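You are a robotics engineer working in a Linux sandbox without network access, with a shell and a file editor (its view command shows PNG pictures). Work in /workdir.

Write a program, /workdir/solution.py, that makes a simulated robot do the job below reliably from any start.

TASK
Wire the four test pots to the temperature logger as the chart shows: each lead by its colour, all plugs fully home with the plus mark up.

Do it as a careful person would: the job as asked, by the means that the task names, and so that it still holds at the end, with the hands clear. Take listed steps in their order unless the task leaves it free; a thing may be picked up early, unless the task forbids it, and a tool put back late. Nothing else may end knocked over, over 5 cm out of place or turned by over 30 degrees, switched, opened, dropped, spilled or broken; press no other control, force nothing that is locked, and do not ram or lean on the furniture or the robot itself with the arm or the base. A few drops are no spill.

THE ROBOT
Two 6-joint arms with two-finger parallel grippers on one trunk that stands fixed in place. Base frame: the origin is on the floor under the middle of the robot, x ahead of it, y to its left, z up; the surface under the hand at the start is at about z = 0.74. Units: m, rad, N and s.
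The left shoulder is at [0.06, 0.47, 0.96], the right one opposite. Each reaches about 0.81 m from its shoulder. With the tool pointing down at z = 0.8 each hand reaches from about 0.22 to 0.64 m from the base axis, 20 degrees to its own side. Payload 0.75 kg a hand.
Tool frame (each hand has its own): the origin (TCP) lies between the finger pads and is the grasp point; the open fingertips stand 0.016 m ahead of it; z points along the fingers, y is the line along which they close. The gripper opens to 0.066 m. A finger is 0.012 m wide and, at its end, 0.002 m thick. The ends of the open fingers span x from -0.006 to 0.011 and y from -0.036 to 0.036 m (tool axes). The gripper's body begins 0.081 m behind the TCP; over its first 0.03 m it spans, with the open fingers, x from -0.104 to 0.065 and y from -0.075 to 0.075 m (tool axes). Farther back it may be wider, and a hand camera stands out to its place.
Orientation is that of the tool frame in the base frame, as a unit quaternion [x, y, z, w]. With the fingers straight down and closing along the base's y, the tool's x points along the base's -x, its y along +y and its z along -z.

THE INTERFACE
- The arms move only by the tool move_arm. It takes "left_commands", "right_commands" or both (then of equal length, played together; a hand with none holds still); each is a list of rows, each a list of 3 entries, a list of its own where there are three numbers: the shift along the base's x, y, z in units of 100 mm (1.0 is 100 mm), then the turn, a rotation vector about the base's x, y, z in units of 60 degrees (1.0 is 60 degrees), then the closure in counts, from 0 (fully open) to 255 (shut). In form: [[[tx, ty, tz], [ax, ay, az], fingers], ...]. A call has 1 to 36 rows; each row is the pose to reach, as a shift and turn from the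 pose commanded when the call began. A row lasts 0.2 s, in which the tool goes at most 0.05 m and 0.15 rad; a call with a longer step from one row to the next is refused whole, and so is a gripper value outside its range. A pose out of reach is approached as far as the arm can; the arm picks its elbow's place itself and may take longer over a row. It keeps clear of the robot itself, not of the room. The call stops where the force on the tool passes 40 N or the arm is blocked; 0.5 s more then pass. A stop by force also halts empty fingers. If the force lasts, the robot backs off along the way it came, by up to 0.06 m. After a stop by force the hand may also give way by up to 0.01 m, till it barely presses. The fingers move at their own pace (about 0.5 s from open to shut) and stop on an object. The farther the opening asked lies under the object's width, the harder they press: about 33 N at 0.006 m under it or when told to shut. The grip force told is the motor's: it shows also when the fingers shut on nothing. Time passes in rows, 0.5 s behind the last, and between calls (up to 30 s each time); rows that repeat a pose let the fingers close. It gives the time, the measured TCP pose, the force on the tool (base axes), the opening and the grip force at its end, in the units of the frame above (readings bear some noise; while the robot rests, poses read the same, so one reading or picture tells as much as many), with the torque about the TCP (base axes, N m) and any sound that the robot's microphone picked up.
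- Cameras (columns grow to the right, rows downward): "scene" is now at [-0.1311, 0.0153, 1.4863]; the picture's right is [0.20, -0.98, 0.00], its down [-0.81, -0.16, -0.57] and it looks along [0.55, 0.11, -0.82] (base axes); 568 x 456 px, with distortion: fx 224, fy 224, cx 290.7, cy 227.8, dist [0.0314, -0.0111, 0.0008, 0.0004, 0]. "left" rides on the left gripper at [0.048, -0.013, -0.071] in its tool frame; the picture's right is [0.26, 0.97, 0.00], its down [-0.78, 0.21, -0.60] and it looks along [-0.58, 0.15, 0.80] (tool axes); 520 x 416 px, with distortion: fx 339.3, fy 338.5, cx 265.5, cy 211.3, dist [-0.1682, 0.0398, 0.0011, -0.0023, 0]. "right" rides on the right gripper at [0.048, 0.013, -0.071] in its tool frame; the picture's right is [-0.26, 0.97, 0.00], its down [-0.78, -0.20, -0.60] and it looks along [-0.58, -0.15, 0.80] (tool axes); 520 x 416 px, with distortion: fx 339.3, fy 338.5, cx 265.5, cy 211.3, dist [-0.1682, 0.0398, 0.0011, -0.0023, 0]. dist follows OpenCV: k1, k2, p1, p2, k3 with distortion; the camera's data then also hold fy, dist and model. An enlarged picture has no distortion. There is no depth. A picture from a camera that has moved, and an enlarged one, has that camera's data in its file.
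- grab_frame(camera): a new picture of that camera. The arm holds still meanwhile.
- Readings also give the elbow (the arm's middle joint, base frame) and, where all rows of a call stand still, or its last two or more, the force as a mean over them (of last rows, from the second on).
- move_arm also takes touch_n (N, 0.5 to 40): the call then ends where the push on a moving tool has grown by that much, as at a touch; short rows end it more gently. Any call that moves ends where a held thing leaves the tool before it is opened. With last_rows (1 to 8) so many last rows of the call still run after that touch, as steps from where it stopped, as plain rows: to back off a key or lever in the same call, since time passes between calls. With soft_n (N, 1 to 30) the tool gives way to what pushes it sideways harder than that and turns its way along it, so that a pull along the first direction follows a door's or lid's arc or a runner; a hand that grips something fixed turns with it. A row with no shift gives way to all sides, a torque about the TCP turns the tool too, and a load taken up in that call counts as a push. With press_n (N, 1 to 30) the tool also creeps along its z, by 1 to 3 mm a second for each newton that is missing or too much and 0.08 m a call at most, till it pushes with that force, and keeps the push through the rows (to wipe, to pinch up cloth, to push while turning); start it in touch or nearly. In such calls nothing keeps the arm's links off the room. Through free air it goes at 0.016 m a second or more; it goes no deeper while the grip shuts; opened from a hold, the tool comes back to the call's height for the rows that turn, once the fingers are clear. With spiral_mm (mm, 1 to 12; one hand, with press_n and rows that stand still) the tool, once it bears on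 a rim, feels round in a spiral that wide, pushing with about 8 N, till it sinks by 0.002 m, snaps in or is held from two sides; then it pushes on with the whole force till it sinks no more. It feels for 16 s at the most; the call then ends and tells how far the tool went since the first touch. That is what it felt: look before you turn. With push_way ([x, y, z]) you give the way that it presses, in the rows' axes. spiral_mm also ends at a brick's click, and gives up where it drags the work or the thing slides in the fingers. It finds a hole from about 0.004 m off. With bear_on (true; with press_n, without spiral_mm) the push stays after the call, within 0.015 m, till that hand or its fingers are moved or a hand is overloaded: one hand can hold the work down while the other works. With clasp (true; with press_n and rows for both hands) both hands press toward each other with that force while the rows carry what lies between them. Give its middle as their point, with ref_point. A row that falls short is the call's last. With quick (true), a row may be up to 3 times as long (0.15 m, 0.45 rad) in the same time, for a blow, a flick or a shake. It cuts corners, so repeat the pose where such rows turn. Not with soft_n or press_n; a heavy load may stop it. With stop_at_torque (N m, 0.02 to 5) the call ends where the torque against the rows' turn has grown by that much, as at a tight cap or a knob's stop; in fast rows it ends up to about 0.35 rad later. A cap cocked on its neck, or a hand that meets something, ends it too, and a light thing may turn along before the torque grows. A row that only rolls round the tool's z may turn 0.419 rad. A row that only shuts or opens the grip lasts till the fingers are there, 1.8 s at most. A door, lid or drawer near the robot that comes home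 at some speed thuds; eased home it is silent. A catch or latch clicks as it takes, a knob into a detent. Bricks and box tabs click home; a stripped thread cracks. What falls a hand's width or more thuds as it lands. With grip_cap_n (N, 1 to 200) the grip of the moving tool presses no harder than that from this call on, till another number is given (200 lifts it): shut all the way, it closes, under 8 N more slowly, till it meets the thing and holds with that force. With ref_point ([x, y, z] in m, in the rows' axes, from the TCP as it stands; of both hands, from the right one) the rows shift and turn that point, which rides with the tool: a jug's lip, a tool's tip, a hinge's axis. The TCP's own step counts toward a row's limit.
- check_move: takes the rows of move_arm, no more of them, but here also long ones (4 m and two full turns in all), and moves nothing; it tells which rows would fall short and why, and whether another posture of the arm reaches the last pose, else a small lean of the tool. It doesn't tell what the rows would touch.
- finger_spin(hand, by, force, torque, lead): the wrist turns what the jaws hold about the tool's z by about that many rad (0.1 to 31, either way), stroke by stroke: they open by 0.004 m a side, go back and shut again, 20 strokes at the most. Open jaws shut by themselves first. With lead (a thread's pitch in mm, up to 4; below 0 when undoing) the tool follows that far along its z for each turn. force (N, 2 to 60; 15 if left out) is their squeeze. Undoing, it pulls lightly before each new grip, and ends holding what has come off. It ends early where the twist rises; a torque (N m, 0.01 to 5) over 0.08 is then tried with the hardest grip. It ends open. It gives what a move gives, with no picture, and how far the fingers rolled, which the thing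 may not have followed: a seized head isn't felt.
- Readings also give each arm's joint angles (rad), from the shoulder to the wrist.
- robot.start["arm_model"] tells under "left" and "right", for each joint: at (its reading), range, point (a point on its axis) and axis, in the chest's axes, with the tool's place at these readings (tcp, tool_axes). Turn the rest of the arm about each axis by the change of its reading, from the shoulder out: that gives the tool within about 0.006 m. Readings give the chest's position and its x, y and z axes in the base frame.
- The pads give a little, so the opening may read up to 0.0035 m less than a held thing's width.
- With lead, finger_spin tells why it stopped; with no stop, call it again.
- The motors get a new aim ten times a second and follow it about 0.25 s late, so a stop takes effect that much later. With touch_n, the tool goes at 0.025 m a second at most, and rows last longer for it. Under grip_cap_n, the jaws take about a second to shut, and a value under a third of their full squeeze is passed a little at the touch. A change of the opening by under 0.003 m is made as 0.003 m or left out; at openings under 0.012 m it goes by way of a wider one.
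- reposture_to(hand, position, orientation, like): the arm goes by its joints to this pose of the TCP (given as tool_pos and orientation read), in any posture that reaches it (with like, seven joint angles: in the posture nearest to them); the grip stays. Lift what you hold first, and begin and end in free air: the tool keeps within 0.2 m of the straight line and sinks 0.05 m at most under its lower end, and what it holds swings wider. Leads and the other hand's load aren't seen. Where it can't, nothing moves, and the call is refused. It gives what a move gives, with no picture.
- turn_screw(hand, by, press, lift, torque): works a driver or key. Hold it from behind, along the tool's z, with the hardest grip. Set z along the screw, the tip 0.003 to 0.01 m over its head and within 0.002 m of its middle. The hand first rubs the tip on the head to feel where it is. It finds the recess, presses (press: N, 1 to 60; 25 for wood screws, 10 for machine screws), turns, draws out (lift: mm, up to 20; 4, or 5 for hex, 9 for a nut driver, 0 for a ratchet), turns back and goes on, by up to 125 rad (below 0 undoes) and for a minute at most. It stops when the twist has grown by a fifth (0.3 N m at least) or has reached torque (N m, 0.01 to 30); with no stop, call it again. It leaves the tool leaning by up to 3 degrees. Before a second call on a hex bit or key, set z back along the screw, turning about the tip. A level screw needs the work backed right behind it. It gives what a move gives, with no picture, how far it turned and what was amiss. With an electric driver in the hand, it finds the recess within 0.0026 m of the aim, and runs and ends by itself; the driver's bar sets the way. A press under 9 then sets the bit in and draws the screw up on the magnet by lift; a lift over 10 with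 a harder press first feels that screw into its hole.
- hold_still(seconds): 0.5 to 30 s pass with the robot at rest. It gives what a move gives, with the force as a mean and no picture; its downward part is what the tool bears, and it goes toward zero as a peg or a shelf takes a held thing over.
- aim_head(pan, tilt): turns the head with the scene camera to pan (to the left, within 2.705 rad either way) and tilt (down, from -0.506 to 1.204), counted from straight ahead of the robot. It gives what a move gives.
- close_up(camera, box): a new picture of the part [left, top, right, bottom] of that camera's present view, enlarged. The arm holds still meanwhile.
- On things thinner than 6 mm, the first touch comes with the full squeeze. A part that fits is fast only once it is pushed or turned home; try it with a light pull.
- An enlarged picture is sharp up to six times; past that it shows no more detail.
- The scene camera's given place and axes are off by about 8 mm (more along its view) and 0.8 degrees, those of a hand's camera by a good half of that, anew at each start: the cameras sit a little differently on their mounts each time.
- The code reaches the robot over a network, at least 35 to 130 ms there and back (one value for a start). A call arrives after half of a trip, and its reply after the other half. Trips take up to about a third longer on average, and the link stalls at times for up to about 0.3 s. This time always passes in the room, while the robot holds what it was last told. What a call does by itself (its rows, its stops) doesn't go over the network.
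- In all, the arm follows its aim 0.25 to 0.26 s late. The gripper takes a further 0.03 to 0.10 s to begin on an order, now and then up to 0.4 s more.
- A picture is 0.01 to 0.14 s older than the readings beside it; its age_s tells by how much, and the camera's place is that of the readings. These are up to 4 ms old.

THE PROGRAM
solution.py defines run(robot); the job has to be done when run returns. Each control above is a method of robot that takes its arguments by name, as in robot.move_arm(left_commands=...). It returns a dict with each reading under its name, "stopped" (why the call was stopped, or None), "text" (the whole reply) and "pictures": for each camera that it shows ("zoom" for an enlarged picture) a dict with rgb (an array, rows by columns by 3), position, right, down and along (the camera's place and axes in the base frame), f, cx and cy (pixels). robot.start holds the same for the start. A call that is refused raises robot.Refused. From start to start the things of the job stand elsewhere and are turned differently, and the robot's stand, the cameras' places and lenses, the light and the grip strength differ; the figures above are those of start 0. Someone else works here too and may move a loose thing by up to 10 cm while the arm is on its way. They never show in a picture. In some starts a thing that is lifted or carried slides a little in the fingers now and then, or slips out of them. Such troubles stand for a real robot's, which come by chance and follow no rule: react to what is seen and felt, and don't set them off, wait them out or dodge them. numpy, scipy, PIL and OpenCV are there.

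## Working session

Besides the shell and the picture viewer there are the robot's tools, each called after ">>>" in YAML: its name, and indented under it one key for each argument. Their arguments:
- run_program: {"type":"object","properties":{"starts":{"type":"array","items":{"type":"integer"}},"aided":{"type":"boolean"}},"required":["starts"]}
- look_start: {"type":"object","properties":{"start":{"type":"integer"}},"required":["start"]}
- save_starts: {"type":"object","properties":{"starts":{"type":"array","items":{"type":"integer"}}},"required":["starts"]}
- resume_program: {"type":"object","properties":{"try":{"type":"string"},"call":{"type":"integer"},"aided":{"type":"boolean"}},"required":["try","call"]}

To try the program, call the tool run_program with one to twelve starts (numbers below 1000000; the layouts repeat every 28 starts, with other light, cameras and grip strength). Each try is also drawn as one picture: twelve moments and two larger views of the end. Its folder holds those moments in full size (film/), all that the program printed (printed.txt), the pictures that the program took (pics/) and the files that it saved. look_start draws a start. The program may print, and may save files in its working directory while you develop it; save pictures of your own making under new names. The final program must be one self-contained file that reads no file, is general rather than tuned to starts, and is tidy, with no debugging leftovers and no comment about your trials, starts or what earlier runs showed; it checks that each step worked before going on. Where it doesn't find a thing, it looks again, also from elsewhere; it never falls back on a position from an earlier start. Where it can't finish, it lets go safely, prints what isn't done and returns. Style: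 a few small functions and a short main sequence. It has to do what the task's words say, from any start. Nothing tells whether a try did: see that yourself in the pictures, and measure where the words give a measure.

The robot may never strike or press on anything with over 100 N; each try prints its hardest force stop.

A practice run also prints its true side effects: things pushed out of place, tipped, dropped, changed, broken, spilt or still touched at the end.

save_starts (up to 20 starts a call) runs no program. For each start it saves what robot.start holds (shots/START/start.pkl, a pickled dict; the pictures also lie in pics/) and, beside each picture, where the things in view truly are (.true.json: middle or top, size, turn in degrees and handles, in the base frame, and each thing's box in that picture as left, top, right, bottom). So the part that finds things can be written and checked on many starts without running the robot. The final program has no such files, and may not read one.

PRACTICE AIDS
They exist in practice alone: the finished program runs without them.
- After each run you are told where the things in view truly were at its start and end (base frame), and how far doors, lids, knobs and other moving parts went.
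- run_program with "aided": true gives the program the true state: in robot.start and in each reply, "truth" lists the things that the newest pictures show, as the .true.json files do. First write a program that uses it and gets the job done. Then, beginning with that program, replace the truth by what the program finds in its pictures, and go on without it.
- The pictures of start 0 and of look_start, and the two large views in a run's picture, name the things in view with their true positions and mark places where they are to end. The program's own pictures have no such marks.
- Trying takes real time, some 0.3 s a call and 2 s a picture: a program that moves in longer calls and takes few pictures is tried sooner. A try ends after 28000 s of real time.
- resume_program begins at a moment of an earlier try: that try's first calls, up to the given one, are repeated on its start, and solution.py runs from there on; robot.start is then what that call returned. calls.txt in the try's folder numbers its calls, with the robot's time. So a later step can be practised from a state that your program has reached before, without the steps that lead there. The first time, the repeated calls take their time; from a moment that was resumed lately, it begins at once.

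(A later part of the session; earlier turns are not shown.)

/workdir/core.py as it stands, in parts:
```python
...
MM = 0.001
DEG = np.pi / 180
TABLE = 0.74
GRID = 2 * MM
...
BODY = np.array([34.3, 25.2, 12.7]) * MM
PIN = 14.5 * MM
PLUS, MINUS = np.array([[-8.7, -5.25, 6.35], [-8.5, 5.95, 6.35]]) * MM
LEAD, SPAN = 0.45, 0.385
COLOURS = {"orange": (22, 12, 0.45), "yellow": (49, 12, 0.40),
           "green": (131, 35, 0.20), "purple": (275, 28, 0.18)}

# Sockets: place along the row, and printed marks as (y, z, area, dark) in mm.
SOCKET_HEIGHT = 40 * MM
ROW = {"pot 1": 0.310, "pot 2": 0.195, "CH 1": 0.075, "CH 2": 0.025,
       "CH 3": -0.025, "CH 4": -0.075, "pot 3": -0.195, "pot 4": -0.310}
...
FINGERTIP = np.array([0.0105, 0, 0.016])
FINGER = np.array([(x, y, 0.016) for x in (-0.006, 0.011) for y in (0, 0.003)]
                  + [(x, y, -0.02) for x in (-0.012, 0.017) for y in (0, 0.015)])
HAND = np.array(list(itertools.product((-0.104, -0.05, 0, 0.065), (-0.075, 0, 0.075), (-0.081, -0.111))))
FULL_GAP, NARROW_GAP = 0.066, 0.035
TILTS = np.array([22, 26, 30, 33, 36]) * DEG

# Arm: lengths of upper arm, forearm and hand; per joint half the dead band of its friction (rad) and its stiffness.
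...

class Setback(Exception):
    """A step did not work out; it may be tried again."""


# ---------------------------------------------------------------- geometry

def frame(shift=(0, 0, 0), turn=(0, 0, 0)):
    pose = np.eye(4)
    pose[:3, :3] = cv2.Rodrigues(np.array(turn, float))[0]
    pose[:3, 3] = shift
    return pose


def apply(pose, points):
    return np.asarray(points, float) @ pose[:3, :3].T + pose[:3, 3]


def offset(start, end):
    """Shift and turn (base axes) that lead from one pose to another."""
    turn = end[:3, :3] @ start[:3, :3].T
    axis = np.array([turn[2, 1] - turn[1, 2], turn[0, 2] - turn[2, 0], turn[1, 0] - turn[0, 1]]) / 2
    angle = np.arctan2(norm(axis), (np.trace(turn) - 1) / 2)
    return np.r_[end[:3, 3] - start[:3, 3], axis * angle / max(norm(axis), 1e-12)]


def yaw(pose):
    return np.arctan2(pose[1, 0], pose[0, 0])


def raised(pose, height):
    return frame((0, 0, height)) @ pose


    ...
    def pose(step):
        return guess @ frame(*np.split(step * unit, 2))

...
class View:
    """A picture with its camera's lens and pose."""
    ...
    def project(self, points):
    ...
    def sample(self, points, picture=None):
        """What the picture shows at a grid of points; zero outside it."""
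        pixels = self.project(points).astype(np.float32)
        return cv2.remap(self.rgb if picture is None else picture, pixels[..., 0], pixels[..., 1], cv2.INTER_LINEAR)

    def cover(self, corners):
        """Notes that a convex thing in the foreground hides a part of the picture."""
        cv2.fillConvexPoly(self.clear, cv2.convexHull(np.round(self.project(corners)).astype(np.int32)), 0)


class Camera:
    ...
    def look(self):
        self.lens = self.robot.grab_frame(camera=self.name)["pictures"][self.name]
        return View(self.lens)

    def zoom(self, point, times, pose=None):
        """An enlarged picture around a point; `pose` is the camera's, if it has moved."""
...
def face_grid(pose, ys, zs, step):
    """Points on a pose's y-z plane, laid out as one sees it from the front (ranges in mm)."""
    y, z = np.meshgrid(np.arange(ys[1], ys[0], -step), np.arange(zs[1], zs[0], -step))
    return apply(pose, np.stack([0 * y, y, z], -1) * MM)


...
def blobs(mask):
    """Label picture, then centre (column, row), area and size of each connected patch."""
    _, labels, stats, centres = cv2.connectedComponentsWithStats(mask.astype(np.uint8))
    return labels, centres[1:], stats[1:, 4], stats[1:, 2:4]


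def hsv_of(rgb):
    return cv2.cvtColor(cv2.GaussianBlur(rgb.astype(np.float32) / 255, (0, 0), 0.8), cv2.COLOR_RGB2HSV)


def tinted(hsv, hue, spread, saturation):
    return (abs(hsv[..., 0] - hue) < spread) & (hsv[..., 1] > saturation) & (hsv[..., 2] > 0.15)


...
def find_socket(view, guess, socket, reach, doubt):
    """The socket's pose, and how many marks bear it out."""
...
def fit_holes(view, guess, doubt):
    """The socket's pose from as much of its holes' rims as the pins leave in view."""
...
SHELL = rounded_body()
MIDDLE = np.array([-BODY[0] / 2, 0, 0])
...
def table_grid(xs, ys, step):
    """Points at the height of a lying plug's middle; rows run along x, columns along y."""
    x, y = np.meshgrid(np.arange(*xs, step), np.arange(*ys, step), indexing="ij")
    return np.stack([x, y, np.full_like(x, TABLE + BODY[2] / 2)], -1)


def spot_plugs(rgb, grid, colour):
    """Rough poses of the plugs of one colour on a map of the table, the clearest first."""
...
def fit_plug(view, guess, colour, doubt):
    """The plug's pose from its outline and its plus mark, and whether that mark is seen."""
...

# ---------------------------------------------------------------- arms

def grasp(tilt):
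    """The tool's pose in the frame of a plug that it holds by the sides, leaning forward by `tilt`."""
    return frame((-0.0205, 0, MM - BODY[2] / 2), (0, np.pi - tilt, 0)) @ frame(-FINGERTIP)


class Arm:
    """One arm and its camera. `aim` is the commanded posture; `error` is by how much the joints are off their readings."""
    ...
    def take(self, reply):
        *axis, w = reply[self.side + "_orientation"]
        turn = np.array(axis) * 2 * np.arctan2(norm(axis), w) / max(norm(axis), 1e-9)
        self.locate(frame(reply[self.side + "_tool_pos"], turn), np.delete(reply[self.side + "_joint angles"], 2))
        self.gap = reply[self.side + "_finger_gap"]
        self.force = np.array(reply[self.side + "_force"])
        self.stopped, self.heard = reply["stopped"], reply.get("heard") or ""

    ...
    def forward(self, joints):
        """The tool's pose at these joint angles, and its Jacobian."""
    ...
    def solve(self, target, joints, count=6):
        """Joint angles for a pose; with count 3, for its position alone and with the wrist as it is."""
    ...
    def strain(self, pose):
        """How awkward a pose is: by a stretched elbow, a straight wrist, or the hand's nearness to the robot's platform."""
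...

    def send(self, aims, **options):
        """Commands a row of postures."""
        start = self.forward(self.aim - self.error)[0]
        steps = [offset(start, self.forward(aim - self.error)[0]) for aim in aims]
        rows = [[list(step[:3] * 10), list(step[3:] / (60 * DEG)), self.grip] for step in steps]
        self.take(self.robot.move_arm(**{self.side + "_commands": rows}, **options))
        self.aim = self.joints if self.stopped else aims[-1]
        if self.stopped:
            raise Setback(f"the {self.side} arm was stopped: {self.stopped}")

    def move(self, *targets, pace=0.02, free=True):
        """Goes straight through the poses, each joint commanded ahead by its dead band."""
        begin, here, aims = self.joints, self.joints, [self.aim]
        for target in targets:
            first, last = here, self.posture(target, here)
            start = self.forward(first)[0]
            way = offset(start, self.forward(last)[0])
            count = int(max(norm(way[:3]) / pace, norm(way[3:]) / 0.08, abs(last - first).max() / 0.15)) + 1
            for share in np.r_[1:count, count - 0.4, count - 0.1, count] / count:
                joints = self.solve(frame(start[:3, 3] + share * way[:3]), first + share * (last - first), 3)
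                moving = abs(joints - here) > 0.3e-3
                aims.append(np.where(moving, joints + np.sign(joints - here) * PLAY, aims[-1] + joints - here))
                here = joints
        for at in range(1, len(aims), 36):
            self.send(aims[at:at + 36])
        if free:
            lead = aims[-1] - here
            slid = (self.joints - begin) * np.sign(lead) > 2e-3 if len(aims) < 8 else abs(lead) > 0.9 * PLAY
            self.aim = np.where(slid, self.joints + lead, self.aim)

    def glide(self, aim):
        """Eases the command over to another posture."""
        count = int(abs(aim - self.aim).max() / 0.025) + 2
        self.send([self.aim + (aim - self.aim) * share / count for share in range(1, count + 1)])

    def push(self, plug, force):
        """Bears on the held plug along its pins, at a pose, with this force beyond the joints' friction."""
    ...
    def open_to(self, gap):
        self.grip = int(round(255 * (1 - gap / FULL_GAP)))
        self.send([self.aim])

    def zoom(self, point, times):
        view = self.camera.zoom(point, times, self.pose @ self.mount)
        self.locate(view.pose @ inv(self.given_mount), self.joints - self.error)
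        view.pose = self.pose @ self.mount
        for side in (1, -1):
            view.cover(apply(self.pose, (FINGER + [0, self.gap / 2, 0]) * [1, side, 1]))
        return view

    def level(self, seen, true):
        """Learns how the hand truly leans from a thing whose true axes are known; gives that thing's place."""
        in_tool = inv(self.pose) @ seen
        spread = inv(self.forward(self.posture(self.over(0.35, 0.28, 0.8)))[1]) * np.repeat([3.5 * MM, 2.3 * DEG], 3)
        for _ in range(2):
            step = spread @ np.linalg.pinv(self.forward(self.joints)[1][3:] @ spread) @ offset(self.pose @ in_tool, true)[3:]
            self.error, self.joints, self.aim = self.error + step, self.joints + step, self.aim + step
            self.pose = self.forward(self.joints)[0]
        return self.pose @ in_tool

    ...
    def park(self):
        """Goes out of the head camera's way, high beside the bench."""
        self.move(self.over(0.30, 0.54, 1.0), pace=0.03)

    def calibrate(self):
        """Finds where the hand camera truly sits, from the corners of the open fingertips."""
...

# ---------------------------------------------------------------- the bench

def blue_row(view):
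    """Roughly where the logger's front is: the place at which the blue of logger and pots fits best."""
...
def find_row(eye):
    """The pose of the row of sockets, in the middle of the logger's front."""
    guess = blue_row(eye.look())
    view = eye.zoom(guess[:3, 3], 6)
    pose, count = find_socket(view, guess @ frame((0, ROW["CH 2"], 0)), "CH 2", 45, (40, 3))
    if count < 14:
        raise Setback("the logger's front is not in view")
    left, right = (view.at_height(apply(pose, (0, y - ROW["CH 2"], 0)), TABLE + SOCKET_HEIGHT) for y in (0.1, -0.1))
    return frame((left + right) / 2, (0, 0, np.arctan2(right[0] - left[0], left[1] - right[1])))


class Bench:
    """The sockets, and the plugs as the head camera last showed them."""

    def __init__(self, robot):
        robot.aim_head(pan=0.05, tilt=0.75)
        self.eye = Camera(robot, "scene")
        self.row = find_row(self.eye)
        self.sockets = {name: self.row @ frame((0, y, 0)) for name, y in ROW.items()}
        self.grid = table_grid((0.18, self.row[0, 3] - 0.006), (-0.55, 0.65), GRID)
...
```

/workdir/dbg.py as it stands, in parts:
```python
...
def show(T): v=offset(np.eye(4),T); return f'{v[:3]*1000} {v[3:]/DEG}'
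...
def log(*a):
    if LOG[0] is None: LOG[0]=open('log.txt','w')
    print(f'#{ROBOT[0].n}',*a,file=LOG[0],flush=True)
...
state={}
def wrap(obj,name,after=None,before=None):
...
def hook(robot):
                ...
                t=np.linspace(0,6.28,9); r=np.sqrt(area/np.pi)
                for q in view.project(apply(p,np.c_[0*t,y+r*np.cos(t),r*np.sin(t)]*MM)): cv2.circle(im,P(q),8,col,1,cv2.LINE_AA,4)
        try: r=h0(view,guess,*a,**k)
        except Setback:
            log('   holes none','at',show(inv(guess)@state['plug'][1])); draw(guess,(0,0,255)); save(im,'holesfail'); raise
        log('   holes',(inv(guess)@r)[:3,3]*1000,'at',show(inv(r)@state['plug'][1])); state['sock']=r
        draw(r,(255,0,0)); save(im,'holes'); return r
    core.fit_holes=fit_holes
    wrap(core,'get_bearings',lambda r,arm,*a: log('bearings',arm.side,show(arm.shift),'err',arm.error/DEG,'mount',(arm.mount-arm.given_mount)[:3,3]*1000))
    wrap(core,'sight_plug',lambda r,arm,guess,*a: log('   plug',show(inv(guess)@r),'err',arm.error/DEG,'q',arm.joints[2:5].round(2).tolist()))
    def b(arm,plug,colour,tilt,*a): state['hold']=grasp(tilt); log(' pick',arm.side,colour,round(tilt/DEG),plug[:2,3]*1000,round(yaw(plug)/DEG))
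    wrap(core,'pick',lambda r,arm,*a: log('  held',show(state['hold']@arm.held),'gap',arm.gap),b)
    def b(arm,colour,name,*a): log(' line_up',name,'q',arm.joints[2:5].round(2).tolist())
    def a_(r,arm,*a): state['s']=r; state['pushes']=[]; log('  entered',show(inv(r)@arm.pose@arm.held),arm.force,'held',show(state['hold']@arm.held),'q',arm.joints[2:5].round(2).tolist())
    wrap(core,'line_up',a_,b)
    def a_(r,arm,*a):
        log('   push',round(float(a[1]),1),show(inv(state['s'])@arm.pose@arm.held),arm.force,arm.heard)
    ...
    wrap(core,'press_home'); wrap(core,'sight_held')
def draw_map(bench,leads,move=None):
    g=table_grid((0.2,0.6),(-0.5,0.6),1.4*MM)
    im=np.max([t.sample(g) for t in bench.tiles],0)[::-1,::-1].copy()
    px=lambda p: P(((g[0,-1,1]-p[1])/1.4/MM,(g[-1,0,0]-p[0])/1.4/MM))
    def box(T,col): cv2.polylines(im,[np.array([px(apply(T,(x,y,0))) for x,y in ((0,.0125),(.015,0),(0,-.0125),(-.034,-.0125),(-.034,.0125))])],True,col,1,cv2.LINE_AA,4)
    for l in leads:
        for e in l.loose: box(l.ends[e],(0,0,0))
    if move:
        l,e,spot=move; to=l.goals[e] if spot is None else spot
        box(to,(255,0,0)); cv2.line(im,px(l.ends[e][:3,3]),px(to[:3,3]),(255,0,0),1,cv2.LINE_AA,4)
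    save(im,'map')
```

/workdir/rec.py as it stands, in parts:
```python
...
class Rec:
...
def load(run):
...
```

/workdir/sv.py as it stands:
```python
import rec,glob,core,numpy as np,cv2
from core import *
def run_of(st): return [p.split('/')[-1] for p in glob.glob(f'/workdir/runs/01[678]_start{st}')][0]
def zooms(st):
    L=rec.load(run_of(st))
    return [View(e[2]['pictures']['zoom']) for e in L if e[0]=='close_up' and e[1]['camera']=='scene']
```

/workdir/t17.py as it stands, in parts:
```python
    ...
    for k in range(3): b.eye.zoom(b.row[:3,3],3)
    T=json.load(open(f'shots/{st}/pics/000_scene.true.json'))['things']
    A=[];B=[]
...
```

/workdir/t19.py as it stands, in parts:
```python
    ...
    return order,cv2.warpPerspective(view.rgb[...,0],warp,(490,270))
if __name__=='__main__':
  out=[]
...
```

```bash
cd /workdir && python3 - <<'E'
s=open('core_c.py').read()
head=s[:s.index("# ---------------------------------------------------------------- arms")]
head=head.replace('''LEAD, SPAN = 0.45, 0.385
''','')
head=head.replace('''# Sockets: place along''','''# Leads: length, the widest span of their plugs, and the headings along the loop that they make at rest.
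LEAD, SPAN = 0.45, 0.385
HALF_LOOP = np.array([-14, -54, -60, -30, 10, 40, 76, 89, 89]) * DEG
LOOP = np.r_[HALF_LOOP, np.pi - HALF_LOOP[::-1]]

# Sockets: place along''')
head=head.replace("PIN = 14.5 * MM\n","PIN, TAIL = 14.5 * MM, 48 * MM\n")
head=head.replace('''FINGER = np.array([(x, y, 0.016) for x in (-0.006, 0.011) for y in (0, 0.003)]
                  + [(x, y, -0.02) for x in (-0.012, 0.017) for y in (0, 0.015)])''','''FINGER = np.array([(x, y, 0.016) for x in (-0.006, 0.011) for y in (0.0008, 0.003)]
                  + [(x, y, -0.02) for x in (-0.009, 0.017) for y in (0.0016, 0.015)])''')
head=head.replace("TILTS = np.array([22, 26, 30, 33, 36]) * DEG\n","TILTS = np.array([2, 8, 13, 18, 22, 26, 30, 33, 36, 39, 42]) * DEG\n")
head=head.replace('''

class Setback(Exception):
    """A step did not work out; it may be tried again."""
''','''
# Head: pan and tilt from which the bench is looked at.
GAZES = [(0.05, 0.75), (0.2, 0.85), (-0.1, 0.65)]


class Setback(Exception):
    """A step did not work out; it may be tried again."""


def first_to_work(step, choices):
    """Tries a step with one choice after the other until it works out."""
    for choice in choices[:-1]:
        try:
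            return step(choice)
        except Setback as setback:
            print(f"trying again: {setback}")
    return step(choices[-1])
''')
arms=s[s.index("# ---------------------------------------------------------------- arms"):s.index("# ---------------------------------------------------------------- the bench")]
arms=arms.replace('''def grasp(tilt):
    """The tool's pose in the frame of a plug that it holds by the sides, leaning forward by `tilt`."""
    return frame((-0.0205, 0, MM - BODY[2] / 2), (0, np.pi - tilt, 0)) @ frame(-FINGERTIP)''','''def grasp(tilt, height=MM):
    """The tool's pose in the frame of a plug that it holds by the sides, leaning forward, the tips at this height."""
    return frame((-0.0205, 0, height - BODY[2] / 2), (0, np.pi - tilt, 0)) @ frame(-FINGERTIP)''')
a=arms.index("    def send("); b=arms.index("    def move(")
arms=arms[:a]+'''    def send(self, aims):
        """Commands a series of postures, in rows that are short enough."""
        path = [self.aim]
        for aim in aims:
            step = offset(self.forward(path[-1])[0], self.forward(aim)[0])
            count = int(max(norm(step[:3]) / 0.04, norm(step[3:]) / 0.12)) + 1
            path += list(np.linspace(path[-1], aim, count + 1)[1:])
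        for at in range(0, len(path) - 1, 36):
            start, *poses = (self.forward(aim - self.error)[0] for aim in path[at:at + 37])
            steps = [offset(start, pose) for pose in poses]
            rows = [[list(step[:3] * 10), list(step[3:] / (60 * DEG)), self.grip] for step in steps]
            self.take(self.robot.move_arm(**{self.side + "_commands": rows}))
            self.aim = self.joints if self.stopped else path[at + len(rows)]
            if self.stopped:
                raise Setback(f"the {self.side} arm {self.stopped}")

'''+arms[b:]
arms=arms.replace('''        for at in range(1, len(aims), 36):
            self.send(aims[at:at + 36])
''','''        self.send(aims[1:])
''')
arms=arms.replace('''        """Learns how the hand truly leans from a thing whose true axes are known; gives that thing's place."""''','''        """Learns the joints' errors, which mostly cancel at the tool's tip, from a thing whose true axes are known."""''')
rest=s[s.index("# ---------------------------------------------------------------- the bench"):]
bench=rest[:rest.index("class Bench:")]
tail='''def flat_chart(view):
    """The colours of the chart's leads from top to bottom, and the chart seen squarely, with 60 pixels to a line."""
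    hsv, bars = hsv_of(view.rgb), {}
    for colour, tint in COLOURS.items():
        labels, _, _, sizes = blobs(tinted(hsv, *tint))
        if sizes[:, 0].max(initial=0) < 80:
            raise Setback(f"the chart's {colour} lead is not in view")
        rows, columns = np.nonzero(labels == 1 + sizes[:, 0].argmax())
        ends = np.array([columns.min(), columns.max()])
        bars[colour] = np.c_[ends, np.polyval(np.polyfit(columns, rows, 1), ends)]
    colours = sorted(bars, key=lambda colour: bars[colour][0, 1])
    square = np.array([(x, 37.0 + 60 * line) for line in range(4) for x in (120, 370)])
    warp = cv2.findHomography(np.vstack([bars[colour] for colour in colours]), square)[0]
    return colours, cv2.warpPerspective(view.rgb[..., 0], warp, (490, 240))


def pair_off(prints, labels):
    """For each piece of print the name of the label that shows the same."""
    def likeness(names):
        return sum(cv2.matchTemplate(labels[name], piece, cv2.TM_CCOEFF_NORMED).max() for name, piece in zip(names, prints))

    second, best = sorted(itertools.permutations(labels), key=likeness)[-2:]
    if likeness(best) - likeness(second) < 0.12:
        raise Setback("the chart is hard to read")
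    return best


def read_chart(eye, row):
    """For each colour the pot and the channel that the chart joins with it."""
    colours, chart = flat_chart(eye.zoom(apply(row, (0.26, 0, 0.12)), 3.2))
    around, z = np.meshgrid(np.arange(1, -1, -0.0155), np.arange(90, 35, -0.7))
    wall = np.stack([75 - 45 * np.cos(around), 45 * np.sin(around), z], -1) * MM
    number = face_grid(np.eye(4), (-28, -4), (10, 34), 0.44)
    pots, channels = {}, {}
    for middle in (0.25, 0, -0.25):
        view = eye.zoom(apply(row, (0.05, middle, 0.03)), 5)
        for name in (name for name in ROW if abs(ROW[name] - middle) < 0.1):
            labels, points = (pots, wall) if middle else (channels, number)
            labels[name] = view.sample(apply(row, points + [0, ROW[name], 0]))[..., 0]
    lines = np.split(chart, 4)
    return dict(zip(colours, zip(pair_off([line[14:46, 12:110] for line in lines], pots),
                                 pair_off([line[12:48, 440:468] for line in lines], channels))))


class Bench:
    """The sockets and the chart, and the table as the head camera last showed it."""

    def __init__(self, robot, gaze):
        self.eye, self.gaze = Camera(robot, "scene"), None
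        self.turn_head(gaze)
        self.row = find_row(self.eye)
        self.chart = read_chart(self.eye, self.row)
        self.sockets = {name: self.row @ frame((0, y, 0)) for name, y in ROW.items()}
        self.grid = table_grid((0.18, self.row[0, 3] + 0.06), (-0.6, 0.7), GRID)

    def turn_head(self, gaze):
        if gaze != self.gaze:
            self.eye.robot.aim_head(pan=gaze[0], tilt=gaze[1])
            self.eye.look()
            self.gaze = gaze

    def survey(self, gaze):
        """Maps the table, and for each colour how far each place is from anything of that colour."""
        self.turn_head(gaze)
        self.tiles = [self.eye.zoom((self.row[0, 3] - 0.13, y, TABLE), 3.8) for y in (0.42, 0.05, -0.32)]
        self.map = np.max([tile.sample(self.grid) for tile in self.tiles], 0)
        x, y, _ = np.moveaxis(apply(inv(self.row), self.grid), 2, 0)
        self.map[(self.map.max(2) == 0) | (x > -0.006) & (abs(y) < 0.35)] = np.median(self.map, (0, 1))
        self.room = {colour: ndimage.distance_transform_edt(~tinted(hsv_of(self.map), hue, spread, 0.8 * least), GRID)
                     for colour, (hue, spread, least) in COLOURS.items()}

    def tile(self, pose):
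        return min(self.tiles, key=lambda view: norm(view.project(pose[:3, 3]) / view.rgb.shape[1::-1] - 0.5))

    def loose(self, colour, count):
        """The plugs of this colour that lie on the table, from left to right."""
        return sorted(spot_plugs(self.map, self.grid, colour)[:count], key=lambda plug: -plug[1, 3])

    def holds(self, name, colour, depth):
        """Whether a plug of this colour is at the socket, with its middle at about this depth."""
        x, y = np.meshgrid(np.arange(-14, 15), np.arange(-9, 10))
        top = apply(self.sockets[name], np.stack([x * MM + depth, y * MM, np.full(x.shape, BODY[2] / 2)], -1))
        return tinted(hsv_of(self.tile(self.sockets[name]).sample(top)), *COLOURS[colour]).mean() > 0.8

    def clashes(self, tool):
        """Whether the hand's body would meet logger or pots."""
        x, y, z = apply(inv(self.row) @ tool, HAND).T
        return ((abs(y) < 0.38) & ((x > -0.005) & (z < 0.07) | (x > 0.025) & (abs(y) > 0.13) & (z < 0.118))).any()

    def clearance(self, plug, colours, xs=(-0.04, -0.03, -0.02, -0.01, 0, 0.01)):
        """How near plugs and leads of these colours come to the axis of a plug that lies there."""
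        cells = (apply(plug, [(x, 0, 0) for x in xs]) - self.grid[0, 0])[:, :2].T / GRID
        return min(ndimage.map_coordinates(self.room[colour], cells, order=0, mode="nearest").min() for colour in colours)


# ---------------------------------------------------------------- handling

def get_bearings(arm, bench, back):
    """Looks at the whole logger with the hand camera, to relate this arm to the head camera."""
    side = np.sign(arm.points[1, 1])
    stand = bench.row @ frame((-back, 0.035 * side, 0.10), (0, 0, -15 * DEG * side))
    arm.move(stand @ frame(turn=(0, 135 * DEG, 0)), pace=0.03)
    socket = bench.sockets["CH 2"]
    seen, count = find_socket(arm.zoom(socket[:3, 3], 1), socket, "CH 2", 80, (20, 4))
    if count < 13:
        raise Setback(f"the {arm.side} hand camera doesn't show the logger")
    arm.shift = arm.level(seen, socket) @ inv(socket)


def sight_plug(arm, guess, colour):
    """The pose of a plug that lies under the hand."""
    x, y, _ = middle = apply(guess, MIDDLE)
    view = arm.zoom(middle, 1.4)
    grid = table_grid((x - 0.06, x + 0.06), (y - 0.06, y + 0.06), 1.5 * MM) + [0, 0, middle[2] - TABLE - BODY[2] / 2]
    near = [plug for plug in spot_plugs(view.sample(grid), grid, colour)
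            if norm(apply(plug, MIDDLE) - middle) < 0.025 and plug[:3, 0] @ guess[:3, 0] > 0.85]
    if not near:
        raise Setback(f"the {colour} plug is not where it was")
    seen, plus = fit_plug(view, min(near, key=lambda plug: norm(plug - guess)), colour, (8, 8, 5, 2, 2, 6))
    if not plus:
        raise Setback(f"the {colour} plug doesn't show its plus mark")
    return frame(apply(seen, MIDDLE), (0, 0, yaw(seen))) @ frame(-MIDDLE)


def sight_held(arm, colour):
    """Finds how the plug sits in the fingers; gives the picture that shows it."""
    view = arm.zoom(apply(arm.pose @ arm.held, (0.004, 0, 0.004)), 1.6)
    plug, plus = fit_plug(view, arm.pose @ arm.held, colour, (3, 1, 2, 1, 5, 1))
    if not plus:
        raise Setback(f"the {colour} plug sits badly in the fingers")
    arm.held = inv(arm.pose) @ plug
    view.cover(apply(plug, np.vstack([SHELL, [(PIN, y, 2.5 * MM) for y in (-0.008, 0.008)]])))
    return view


def pick(arm, plug, colour, hold):
    """Takes a plug by its sides."""
    arm.move(raised(plug, 0.055) @ hold, pace=0.03)
    for height in (0.03, 0.015):
        plug = sight_plug(arm, plug, colour)
        arm.move(raised(plug, height) @ hold)
    arm.open_to(NARROW_GAP)
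    plug = sight_plug(arm, plug, colour)
    arm.move(raised(plug, 0.008) @ hold, plug @ hold, free=False)
    arm.open_to(0)
    if abs(arm.gap - BODY[1] + MM) > 1.5 * MM:
        raise Setback(f"the fingers did not close on the {colour} plug's sides")
    arm.held = inv(arm.pose) @ plug
    sight_held(arm, colour)


def carry(arm, goal, row):
    """Brings the held plug to a pose, low over the table and behind the plugs that are already in."""
    start = arm.pose @ arm.held
    start = row @ frame((min(0, -0.075 - (inv(row) @ start)[0, 3]), 0, 0)) @ inv(row) @ start
    lift, over = (raised(pose, row[2, 3] + 0.018 - pose[2, 3]) for pose in (start, goal))
    first = raised(start, min(0.018, lift[2, 3] - start[2, 3]))
    arm.move(*(pose @ inv(arm.held) for pose in (first, lift, over, goal)))


def put_down(arm, spot, row):
    carry(arm, raised(spot, 0.015), row)
    arm.move(spot @ inv(arm.held), pace=0.005, free=False)


def sight_socket(arm, colour, name, guess):
    """The pose of the socket that lies ahead of the held plug."""
    seen, _ = find_socket(sight_held(arm, colour), guess, name, 22 if name.startswith("CH") else 35, (8, 2.5))
    return arm.level(seen, guess)


def line_up(arm, colour, socket, stands):
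    """Steers the pins into the holes, looking again at each distance; gives the socket's pose."""
    for stand in stands:
        arm.move(socket @ frame((-stand, 0, 0)) @ inv(arm.held), pace=0.005)
        view = sight_held(arm, colour)
        with contextlib.suppress(Setback):
            socket = fit_holes(view, socket, (2, 0.1))
    arm.move(*(socket @ frame((-stand, 0, 0)) @ inv(arm.held) for stand in (0.016, 0.008)), pace=0.002, free=False)
    return socket


def depth(arm, socket):
    return (inv(socket) @ arm.pose @ arm.held)[0, 3]


def press_home(arm, socket):
    """Pushes straight on, harder and harder; tells whether the plug snapped in."""
    force = 0
    for _ in range(16):
        if depth(arm, socket) < -0.0117 or arm.stopped:
            break
        force = min(force + np.clip((36 - norm(arm.force)) / 2, -2, 3.5), 27)
        with contextlib.suppress(Setback):
            arm.push(socket @ frame((depth(arm, socket) + MM, 0, 0)), force)
        if "snap" in arm.heard:
            return True
    return False


def draw_out(arm, socket):
    """Pulls the pins straight out of the holes."""
    for force in np.arange(1, 24, 2):
        if depth(arm, socket) > -0.016:
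            arm.push(socket @ frame((depth(arm, socket) - 2 * MM, 0, 0)), -force)
    arm.glide(arm.joints)


def plug_in(arm, bench, colour, name):
    """Brings the held plug before its socket, lines it up and presses it home."""
    guess = arm.shift @ bench.sockets[name]

    def look_from(aside):
        carry(arm, guess @ frame((-0.09, arm.mount[1, 3] + aside, 0.004)), arm.shift @ bench.row)
        return sight_socket(arm, colour, name, guess)

    socket = first_to_work(look_from, (0, 0.015, -0.015))
    for stands in [(0.06, 0.04, 0.029, 0.022)] + 4 * [(0.035, 0.027, 0.022)]:
        try:
            socket = line_up(arm, colour, socket, stands)
            if press_home(arm, socket):
                return
        finally:
            if "snap" not in arm.heard and arm.gap > 0.02:
                draw_out(arm, socket)
    raise Setback(f"the {colour} plug did not go into {name}")


def let_go(arm):
    """Takes all load off the hand, opens it and draws it up and away."""
    arm.held = None
    arm.glide(arm.joints)
    arm.open_to(max(0.04, arm.gap))
    back = 0.04 * (arm.pose[0, 3] > 0.38)
    arm.move(frame((-back / 8, 0, 0.025)) @ arm.pose, frame((-back, 0, 0.07)) @ arm.pose)
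    arm.grip = 0
    arm.park()


# ---------------------------------------------------------------- planning

def course(ends):
    """The outline of a lead between two plugs, bent as little as may be from its loop at rest."""
    start, end = (apply(plug, (-TAIL, 0, 0))[:2] for plug in ends)
    share = (np.arange(len(LOOP)) + 0.5) / len(LOOP)
    give = np.minimum.outer(share, share) - np.outer(share, share)
    headings = rest = LOOP + yaw(ends[0]) + share * (yaw(ends[1]) - yaw(ends[0]))
    for _ in range(10):
        steps = -LEAD / len(LOOP) * np.array([np.cos(headings), np.sin(headings)])
        slopes = np.array([-steps[1], steps[0]])
        miss = end - start - steps.sum(1) + slopes @ (headings - rest)
        pull = np.linalg.solve(slopes @ give @ slopes.T + 1e-6 * np.eye(2), miss)
        headings = (headings + rest + give @ slopes.T @ pull) / 2
    return np.vstack([ends[0][:2, 3], start, start + steps.cumsum(1).T, ends[1][:2, 3]]).astype(np.float32)


def covers(loop, plug, margin=0):
    """Whether a plug lies inside a lead's loop, or too near it for the fingers."""
    return any(cv2.pointPolygonTest(loop, apply(plug, (x, 0, 0))[:2], True) > -room - margin
               for x, room in ((-0.017, 0.032), (0.008, 0.01)))


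class Lead:
    """A lead's sockets and plugs from left to right; `home` and `loose` tell which ends are done and which can be taken."""

    def __init__(self, bench, colour):
        self.colour, self.others = colour, [other for other in COLOURS if other != colour]
        self.names = sorted(bench.chart[colour], key=ROW.get, reverse=True)
        self.goals = [bench.sockets[name] for name in self.names]
        self.wide = ROW[self.names[0]] - ROW[self.names[1]] > 0.25
        self.ends, self.home, self.loose = list(self.goals), set(), []
        self.failures = np.zeros((2, 2, len(TILTS)))

    def find(self, bench):
        """Looks up both plugs on the bench; tells whether they are there."""
        self.home = {end for end in self.home if bench.holds(self.names[end], self.colour, -0.017)}
        self.stuck = [end for end in (0, 1) if end not in self.home
                      and any(bench.holds(self.names[end], self.colour, depth) for depth in (-0.019, -0.025, -0.031))]
        lying = [end for end in (0, 1) if end not in self.home and end not in self.stuck]
        plugs = dict(zip(lying, bench.loose(self.colour, len(lying))))
        self.ends = [plugs.get(end, goal @ frame((-0.006 * (end in self.stuck), 0, 0))) for end, goal in enumerate(self.goals)]
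        self.loose = self.stuck + lying if len(plugs) == len(lying) else []
        return len(plugs) == len(lying)

    def with_end(self, end, pose):
        return course([pose if other == end else self.ends[other] for other in (0, 1)])

    def allows(self, end, pose):
        """Whether one end can go there without dragging or passing the other."""
        way = pose[:3, 3] - self.ends[1 - end][:3, 3]
        return 0.055 < norm(way) < SPAN and way[1] * (-1 if end else 1) > 0.025


class Planner:
    """Chooses the moves: wide leads first, each lead laid over the earlier ones and never onto a loose plug."""

    def __init__(self, arms, bench):
        self.arms, self.bench = arms, bench
        self.leads = [Lead(bench, colour) for colour in bench.chart]
        places = table_grid((0.31, bench.row[0, 3] - 0.08), (-0.46, 0.58), 0.015).reshape(-1, 3)
        self.spots = [(frame(place), self.strains(frame(place))) for place in places]

    def survey(self):
        for gaze in GAZES:
            self.bench.survey(gaze)
            if all([lead.find(self.bench) for lead in self.leads]):
                break

    def strains(self, plug):
        """For each arm and tilt, how awkward it is to hold a plug at this pose."""
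        at_socket = plug[2, 3] > TABLE + SOCKET_HEIGHT / 2
        tools = [plug @ grasp(tilt) for tilt in TILTS]
        barred = [self.bench.clashes(tool) or at_socket and not 20 < tilt / DEG < 37 for tool, tilt in zip(tools, TILTS)]
        strains = [[arm.strain(arm.shift @ tool) for tool in tools] for arm in self.arms]
        return np.where(barred, np.inf, strains + ((TILTS / DEG - 26) / 12) ** 2)

    def ways(self, lead, end, pose):
        """For each arm and tilt, the cost of taking a lead's end to a pose."""
        return self.strains(lead.ends[end]) + self.strains(pose) + 3 * lead.failures[end]

    def buried(self, lead, loop):
        """The loose plugs of other leads on which a lead would come to lie."""
        return [(other, end) for other in self.leads if other is not lead
                for end in other.loose if covers(loop, other.ends[end])]

    def can_seat(self, lead, end):
        return lead.allows(end, lead.goals[end]) and self.ways(lead, end, lead.goals[end]).min() < 25

    def best_spot(self, lead, end, loops, aside=0):
        """The best place for a plug on the way to its socket, with `aside` more room to the loops; and its worth."""
        here, there = self.ways(lead, end, lead.ends[end]) - self.strains(lead.ends[end]), self.strains(lead.goals[end])

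        def remoteness(pose, strains):
            return min((strains + there).min(), 15) + 70 * abs(pose[1, 3] - lead.goals[end][1, 3])

        def cost(spot, strains):
            room = min(self.bench.clearance(spot, lead.others), 0.015 + self.bench.clearance(spot, [lead.colour]))
            return ((here + strains).min() + remoteness(spot, strains) + (max(0.04 - room, 0) / 0.007) ** 2
                    + 20 * len(self.buried(lead, lead.with_end(end, spot)))
                    + 100 * any(covers(loop, pose, 0.012) for loop in loops for pose in (spot, frame((0, aside, 0)) @ spot)))

        least, spot = min(((cost(spot, strains), spot) for spot, strains in self.spots
                           if lead.allows(end, spot) and norm(spot[:3, 3] - lead.ends[end][:3, 3]) > 0.03),
                          key=lambda option: option[0], default=(np.inf, None))
        return remoteness(lead.ends[end], self.strains(lead.ends[end])) - least, lead, end, spot

    def clear_away(self, plugs, loops):
        """The move that takes one of these plugs out of the loops, or makes room for that."""
        for lead, end in plugs:
            if lead.wide and self.can_seat(lead, end) and not self.buried(lead, lead.with_end(end, lead.goals[end])):
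                return 0, lead, end, None
        moves = []
        for lead, end in plugs:
            avoid = loops + [course(ends) for other in self.leads if other.wide and not lead.wide for ends in (other.ends, other.goals)]
            moves.append(self.best_spot(lead, end, avoid))
            if moves[-1][0] < -40 and 1 - end in lead.loose:
                moves.append(self.best_spot(lead, 1 - end, avoid, -0.06 if end else 0.06))
        return max(moves, key=lambda move: move[0])

    def move_for(self, lead):
        """The worth of the best move toward this lead's wiring, its lead and end, and its spot unless it is the socket."""
        loops = [course(lead.goals)]
        for end in sorted(lead.loose, key=lambda end: lead.names[end]):
            if not self.buried(lead, loops[0]) and self.can_seat(lead, end):
                loops.append(lead.with_end(end, lead.goals[end]))
                if not self.buried(lead, loops[-1]):
                    return 0, lead, end, None
        in_the_way = self.buried(lead, loops[0]) or self.buried(lead, loops[-1])
        if in_the_way:
            return self.clear_away(in_the_way, [loops[0], loops[-1], course(lead.ends)])
        return max((self.best_spot(lead, end, []) for end in lead.loose), key=lambda move: move[0])

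    def next_move(self):
        def rank(lead):
            return not lead.wide, len(self.buried(lead, course(lead.goals))), -len(lead.home)

        moves = (self.move_for(lead) for lead in sorted(self.leads, key=rank) if lead.loose)
        return next((move[1:] for move in moves if move[0] > -np.inf), None)


# ---------------------------------------------------------------- the job

def move_plug(planner, lead, end, spot):
    """Takes one end of a lead to a spot on the table or, without one, into its socket."""
    bench, plug = planner.bench, lead.ends[end]
    ways = planner.ways(lead, end, lead.goals[end] if spot is None else spot)
    side, tilt = np.unravel_index(ways.argmin(), ways.shape)
    arm, hemmed_in = planner.arms[side], bench.clearance(plug, lead.others, (-0.02, -0.012)) < 0.024
    try:
        pick(arm, arm.shift @ plug, lead.colour, grasp(TILTS[tilt], 4.5 * MM if hemmed_in else MM))
        if end in lead.stuck:
            draw_out(arm, arm.pose @ arm.held)
        if spot is None:
            plug_in(arm, bench, lead.colour, lead.names[end])
            lead.home.add(end)
        else:
            put_down(arm, arm.shift @ spot, arm.shift @ bench.row)
        lead.failures[end] = 0
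    except Setback as setback:
        print(f"trying again: {setback}")
        lead.failures[end, side, tilt] += 1
        if arm.held is not None and arm.gap > 0.02:
            with contextlib.suppress(Setback):
                put_down(arm, arm.shift @ plug, arm.shift @ bench.row)
    first_to_work(let_go, 3 * [arm])


def wire_up(robot, arms):
    """Does the job; gives the sockets that are still open."""
    for arm in arms:
        arm.park()
        arm.calibrate()
    bench = first_to_work(lambda gaze: Bench(robot, gaze), GAZES)
    for arm in arms:
        first_to_work(lambda back: get_bearings(arm, bench, back), (0.125, 0.15, 0.11))
        arm.park()
    planner = Planner(arms, bench)
    planner.survey()
    for _ in range(40):
        move = planner.next_move()
        if move is None:
            break
        move_plug(planner, *move)
        planner.survey()
    return [name for lead in planner.leads for end, name in enumerate(lead.names) if end not in lead.home]


def run(robot):
    arms = [Arm(robot, side) for side in ("left", "right")]
    try:
        still_open = wire_up(robot, arms)
        print(f"not done: no plug is home in {', '.join(still_open)}" if still_open else "all eight plugs are home")
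    except (Setback, robot.Refused) as trouble:
        print(f"not done: the wiring was broken off, as {trouble}")
        for arm in arms:
            with contextlib.suppress(Setback, robot.Refused):
                let_go(arm)
'''
bench=bench.replace("guess = blue_row(eye.look())","guess = blue_row(View(eye.lens))")
open('core.py','w').write(head+arms+bench+tail)
E
cat > stub.py <<'E'
import sys; sys.path.insert(0,'/workdir')
import core, dbg
from rec import Rec
def run(robot):
    robot=Rec(robot); dbg.hook(robot); core.run(robot)
E
cp stub.py solution.py
python3 - <<'E'
d=open('/workdir/dbg.py').read()
a=d.index("    wrap(core,'get_bearings'"); b=d.index("def draw_map")
d=d[:a]+'''    wrap(core,'get_bearings',lambda r,arm,*a: log('bearings',arm.side,(arm.shift[:3,3]*1000),'err',arm.error/DEG,'mount',(arm.mount-arm.given_mount)[:3,3]*1000))
    wrap(core,'read_chart',lambda r,*a: log('chart',r))
    wrap(core,'sight_plug',lambda r,arm,guess,*a: log('   plug',(inv(guess)@r)[:3,3]*1000,round(yaw(inv(guess)@r)/DEG),'q',arm.joints[2:5].round(2).tolist()))
    def b(arm,plug,colour,hold,*a): state['hold']=hold; log(' pick',arm.side,colour,round(np.arctan2(hold[0,2],-hold[2,2])/DEG),'tip',round(apply(hold,FINGERTIP)[2]*1000+6.35,1))
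    wrap(core,'pick',lambda r,arm,*a: log('  held',show(state['hold']@arm.held),'gap',arm.gap),b)
    def b(arm,bench,colour,name,*a): log(' plug_in',name)
    wrap(core,'plug_in',lambda r,*a: log(' HOME'),b)
    def a_(r,arm,*a): state['s']=r; log('  entered',show(inv(r)@arm.pose@arm.held),arm.force,'held',show(state['hold']@arm.held),'q',arm.joints[2:5].round(2).tolist())
    wrap(core,'line_up',a_)
    def b(arm,socket): state['s']=socket; log('  draw_out')
    wrap(core,'draw_out',None,b)
    def a_(r,arm,*a):
        log('   push',round(float(a[1]),1),show(inv(state['s'])@arm.pose@arm.held),arm.force,arm.heard)
    wrap(core.Arm,'push',a_)
    def a_(r,arm,*a):
        if arm.heard and 'snap' not in arm.heard: log('  HEARD',arm.heard)
    wrap(core.Arm,'send',a_)
    wrap(core,'put_down',lambda r,arm,spot,*a: log('  put',show(inv(spot)@arm.pose@arm.held),arm.force))
    def a_(r,p,*a):
        if r:
            lead,end,spot=r
            log('MOVE',lead.colour,lead.names[end],'from',(lead.ends[end][:2,3]*1000).round(),round(yaw(lead.ends[end])/DEG),'to','socket' if spot is None else (spot[:2,3]*1000).round(),*(['STUCK'] if lead.stuck else []))
        draw_map(p.bench,p.leads,r)
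    wrap(core.Planner,'next_move',a_)
    def a_(r,lead,*a):
        if not r: log('MISSING',lead.colour)
    wrap(core.Lead,'find',a_)
    wrap(core,'sight_held'); wrap(core,'sight_socket')
'''+d[b:]
open('/workdir/dbg.py','w').write(d)
E
cat > t12.py <<'E'
# planner on an ideal model of all layouts
import core,rec,json,numpy as np,sys,time,pickle
from core import *
from sv import run_of
class Fake(Bench):
    def __init__(s,x,c,plugs):
        s.row=frame((x,c,0.78)); s.sockets={n:s.row@frame((0,y,0)) for n,y in ROW.items()}; s.plugs=plugs; s.seated=set()
        s.grid=table_grid((0.18,x+0.06),(-0.6,0.7),GRID)
        s.chart = {"yellow": ("pot 1", "CH 3"), "green": ("pot 2", "CH 1"), "orange": ("pot 3", "CH 4"), "purple": ("pot 4", "CH 2")}
    def holds(s,n,c,d): return n in s.seated
    def loose(s,c,k): return sorted(s.plugs[c],key=lambda p:-p[1,3])
    def survey(s,g): pass
    def draw(s,leads):
        s.room={}
        for l in leads:
            m=np.zeros(s.grid.shape[:2],np.uint8)
            f=lambda p:((np.array(p)-s.grid[0,0,:2])/GRID)[...,::-1].astype(np.int32)
            cv2.polylines(m,[f(course(l.ends))],False,1,2)
            for e in l.ends: cv2.line(m,f(apply(e,(-0.01,0,0))[:2]),f(apply(e,(-0.024,0,0))[:2]),1,12)
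            s.room[l.colour]=ndimage.distance_transform_edt(m==0,GRID)
def setup(st):
    R=type('R',(),{})(); R.start=pickle.load(open(f'shots/{st}/start.pkl','rb'))
    arms=[Arm(R,s) for s in ('left','right')]
    T=json.load(open(f'shots/{st}/pics/000_scene.true.json'))['things']
    plugs={c:[frame(t['centre'],(0,0,(t['yaw']+90)*DEG))@frame(-MIDDLE) for t in T if t['name']==c+' plug'] for c in COLOURS}
    b=Fake(0.46 if st==24 else 0.529,{0:.08,17:.08,24:.12,25:-.01}.get(st,.03),plugs)
    return b,Planner(arms,b)
if __name__=='__main__':
  for st in map(int,sys.argv[1:]):
    t0=time.time(); b,p=setup(st); o=[]
    for k in range(26):
        p.survey(); b.draw(p.leads); m=p.next_move()
        if m is None: break
        l,e,spot=m
        w=p.ways(l,e,l.goals[e] if spot is None else spot); cost=w.min()
        b.plugs[l.colour]=[q for q in b.plugs[l.colour] if q is not l.ends[e]]+([] if spot is None else [spot])
        if spot is None: b.seated.add(l.names[e]); l.home.add(e)
        o.append(f"{l.colour[0]}{'LR'[e]}>"+(l.names[e].replace(' ','') if spot is None else f'{spot[0,3]*100:.0f},{spot[1,3]*100:.0f}')+(f'({cost:.0f})' if cost>6 else ''))
    print(st,len(o),len(b.seated),' '.join(o),f'{time.time()-t0:.0f}s',flush=True)
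E
export OMP_NUM_THREADS=1; python3 t12.py $(seq 0 13) > /tmp/a.txt & python3 t12.py $(seq 14 27) > /tmp/b.txt; wait; cat /tmp/a.txt /tmp/b.txt
```

```text
0 4 4 pL>CH2 pR>pot4(9) yR>CH3 yL>pot1 1s
1 2 2 yR>CH3 yL>pot1 1s
2 2 2 yR>CH3 yL>pot1 1s
3 3 3 yR>CH3 yL>pot1 pL>CH2 2s
4 0 0  1s
5 0 0  1s
6 1 1 yR>CH3 2s
7 1 1 yR>CH3 1s
8 0 0  2s
9 3 3 pL>CH2 pR>pot4 yR>CH3 1s
10 0 0  2s
11 0 0  2s
12 4 4 yR>CH3 yL>pot1 pL>CH2 pR>pot4 1s
13 2 2 yR>CH3 yL>pot1 1s
14 1 1 yL>pot1 1s
15 0 0  1s
16 1 1 yR>CH3 1s
17 1 1 pL>CH2 1s
18 3 3 pR>pot4 pL>CH2 yR>CH3 2s
19 1 1 pR>pot4 2s
20 1 1 yR>CH3 1s
21 2 2 yR>CH3 pL>CH2(9) 2s
22 3 3 yR>CH3 yL>pot1 pL>CH2 2s
23 1 1 yL>pot1 2s
24 2 2 pL>CH2 yL>pot1 1s
25 0 0  2s
26 2 2 yR>CH3 yL>pot1 1s
27 0 0  2s/workdir/core.py:930: RuntimeWarning: invalid value encountered in subtract
  here, there = self.ways(lead, end, lead.ends[end]) - self.strains(lead.ends[end]), self.strains(lead.goals[end])
/workdir/core.py:930: RuntimeWarning: invalid value encountered in subtract
  here, there = self.ways(lead, end, lead.ends[end]) - self.strains(lead.ends[end]), self.strains(lead.goals[end])
```

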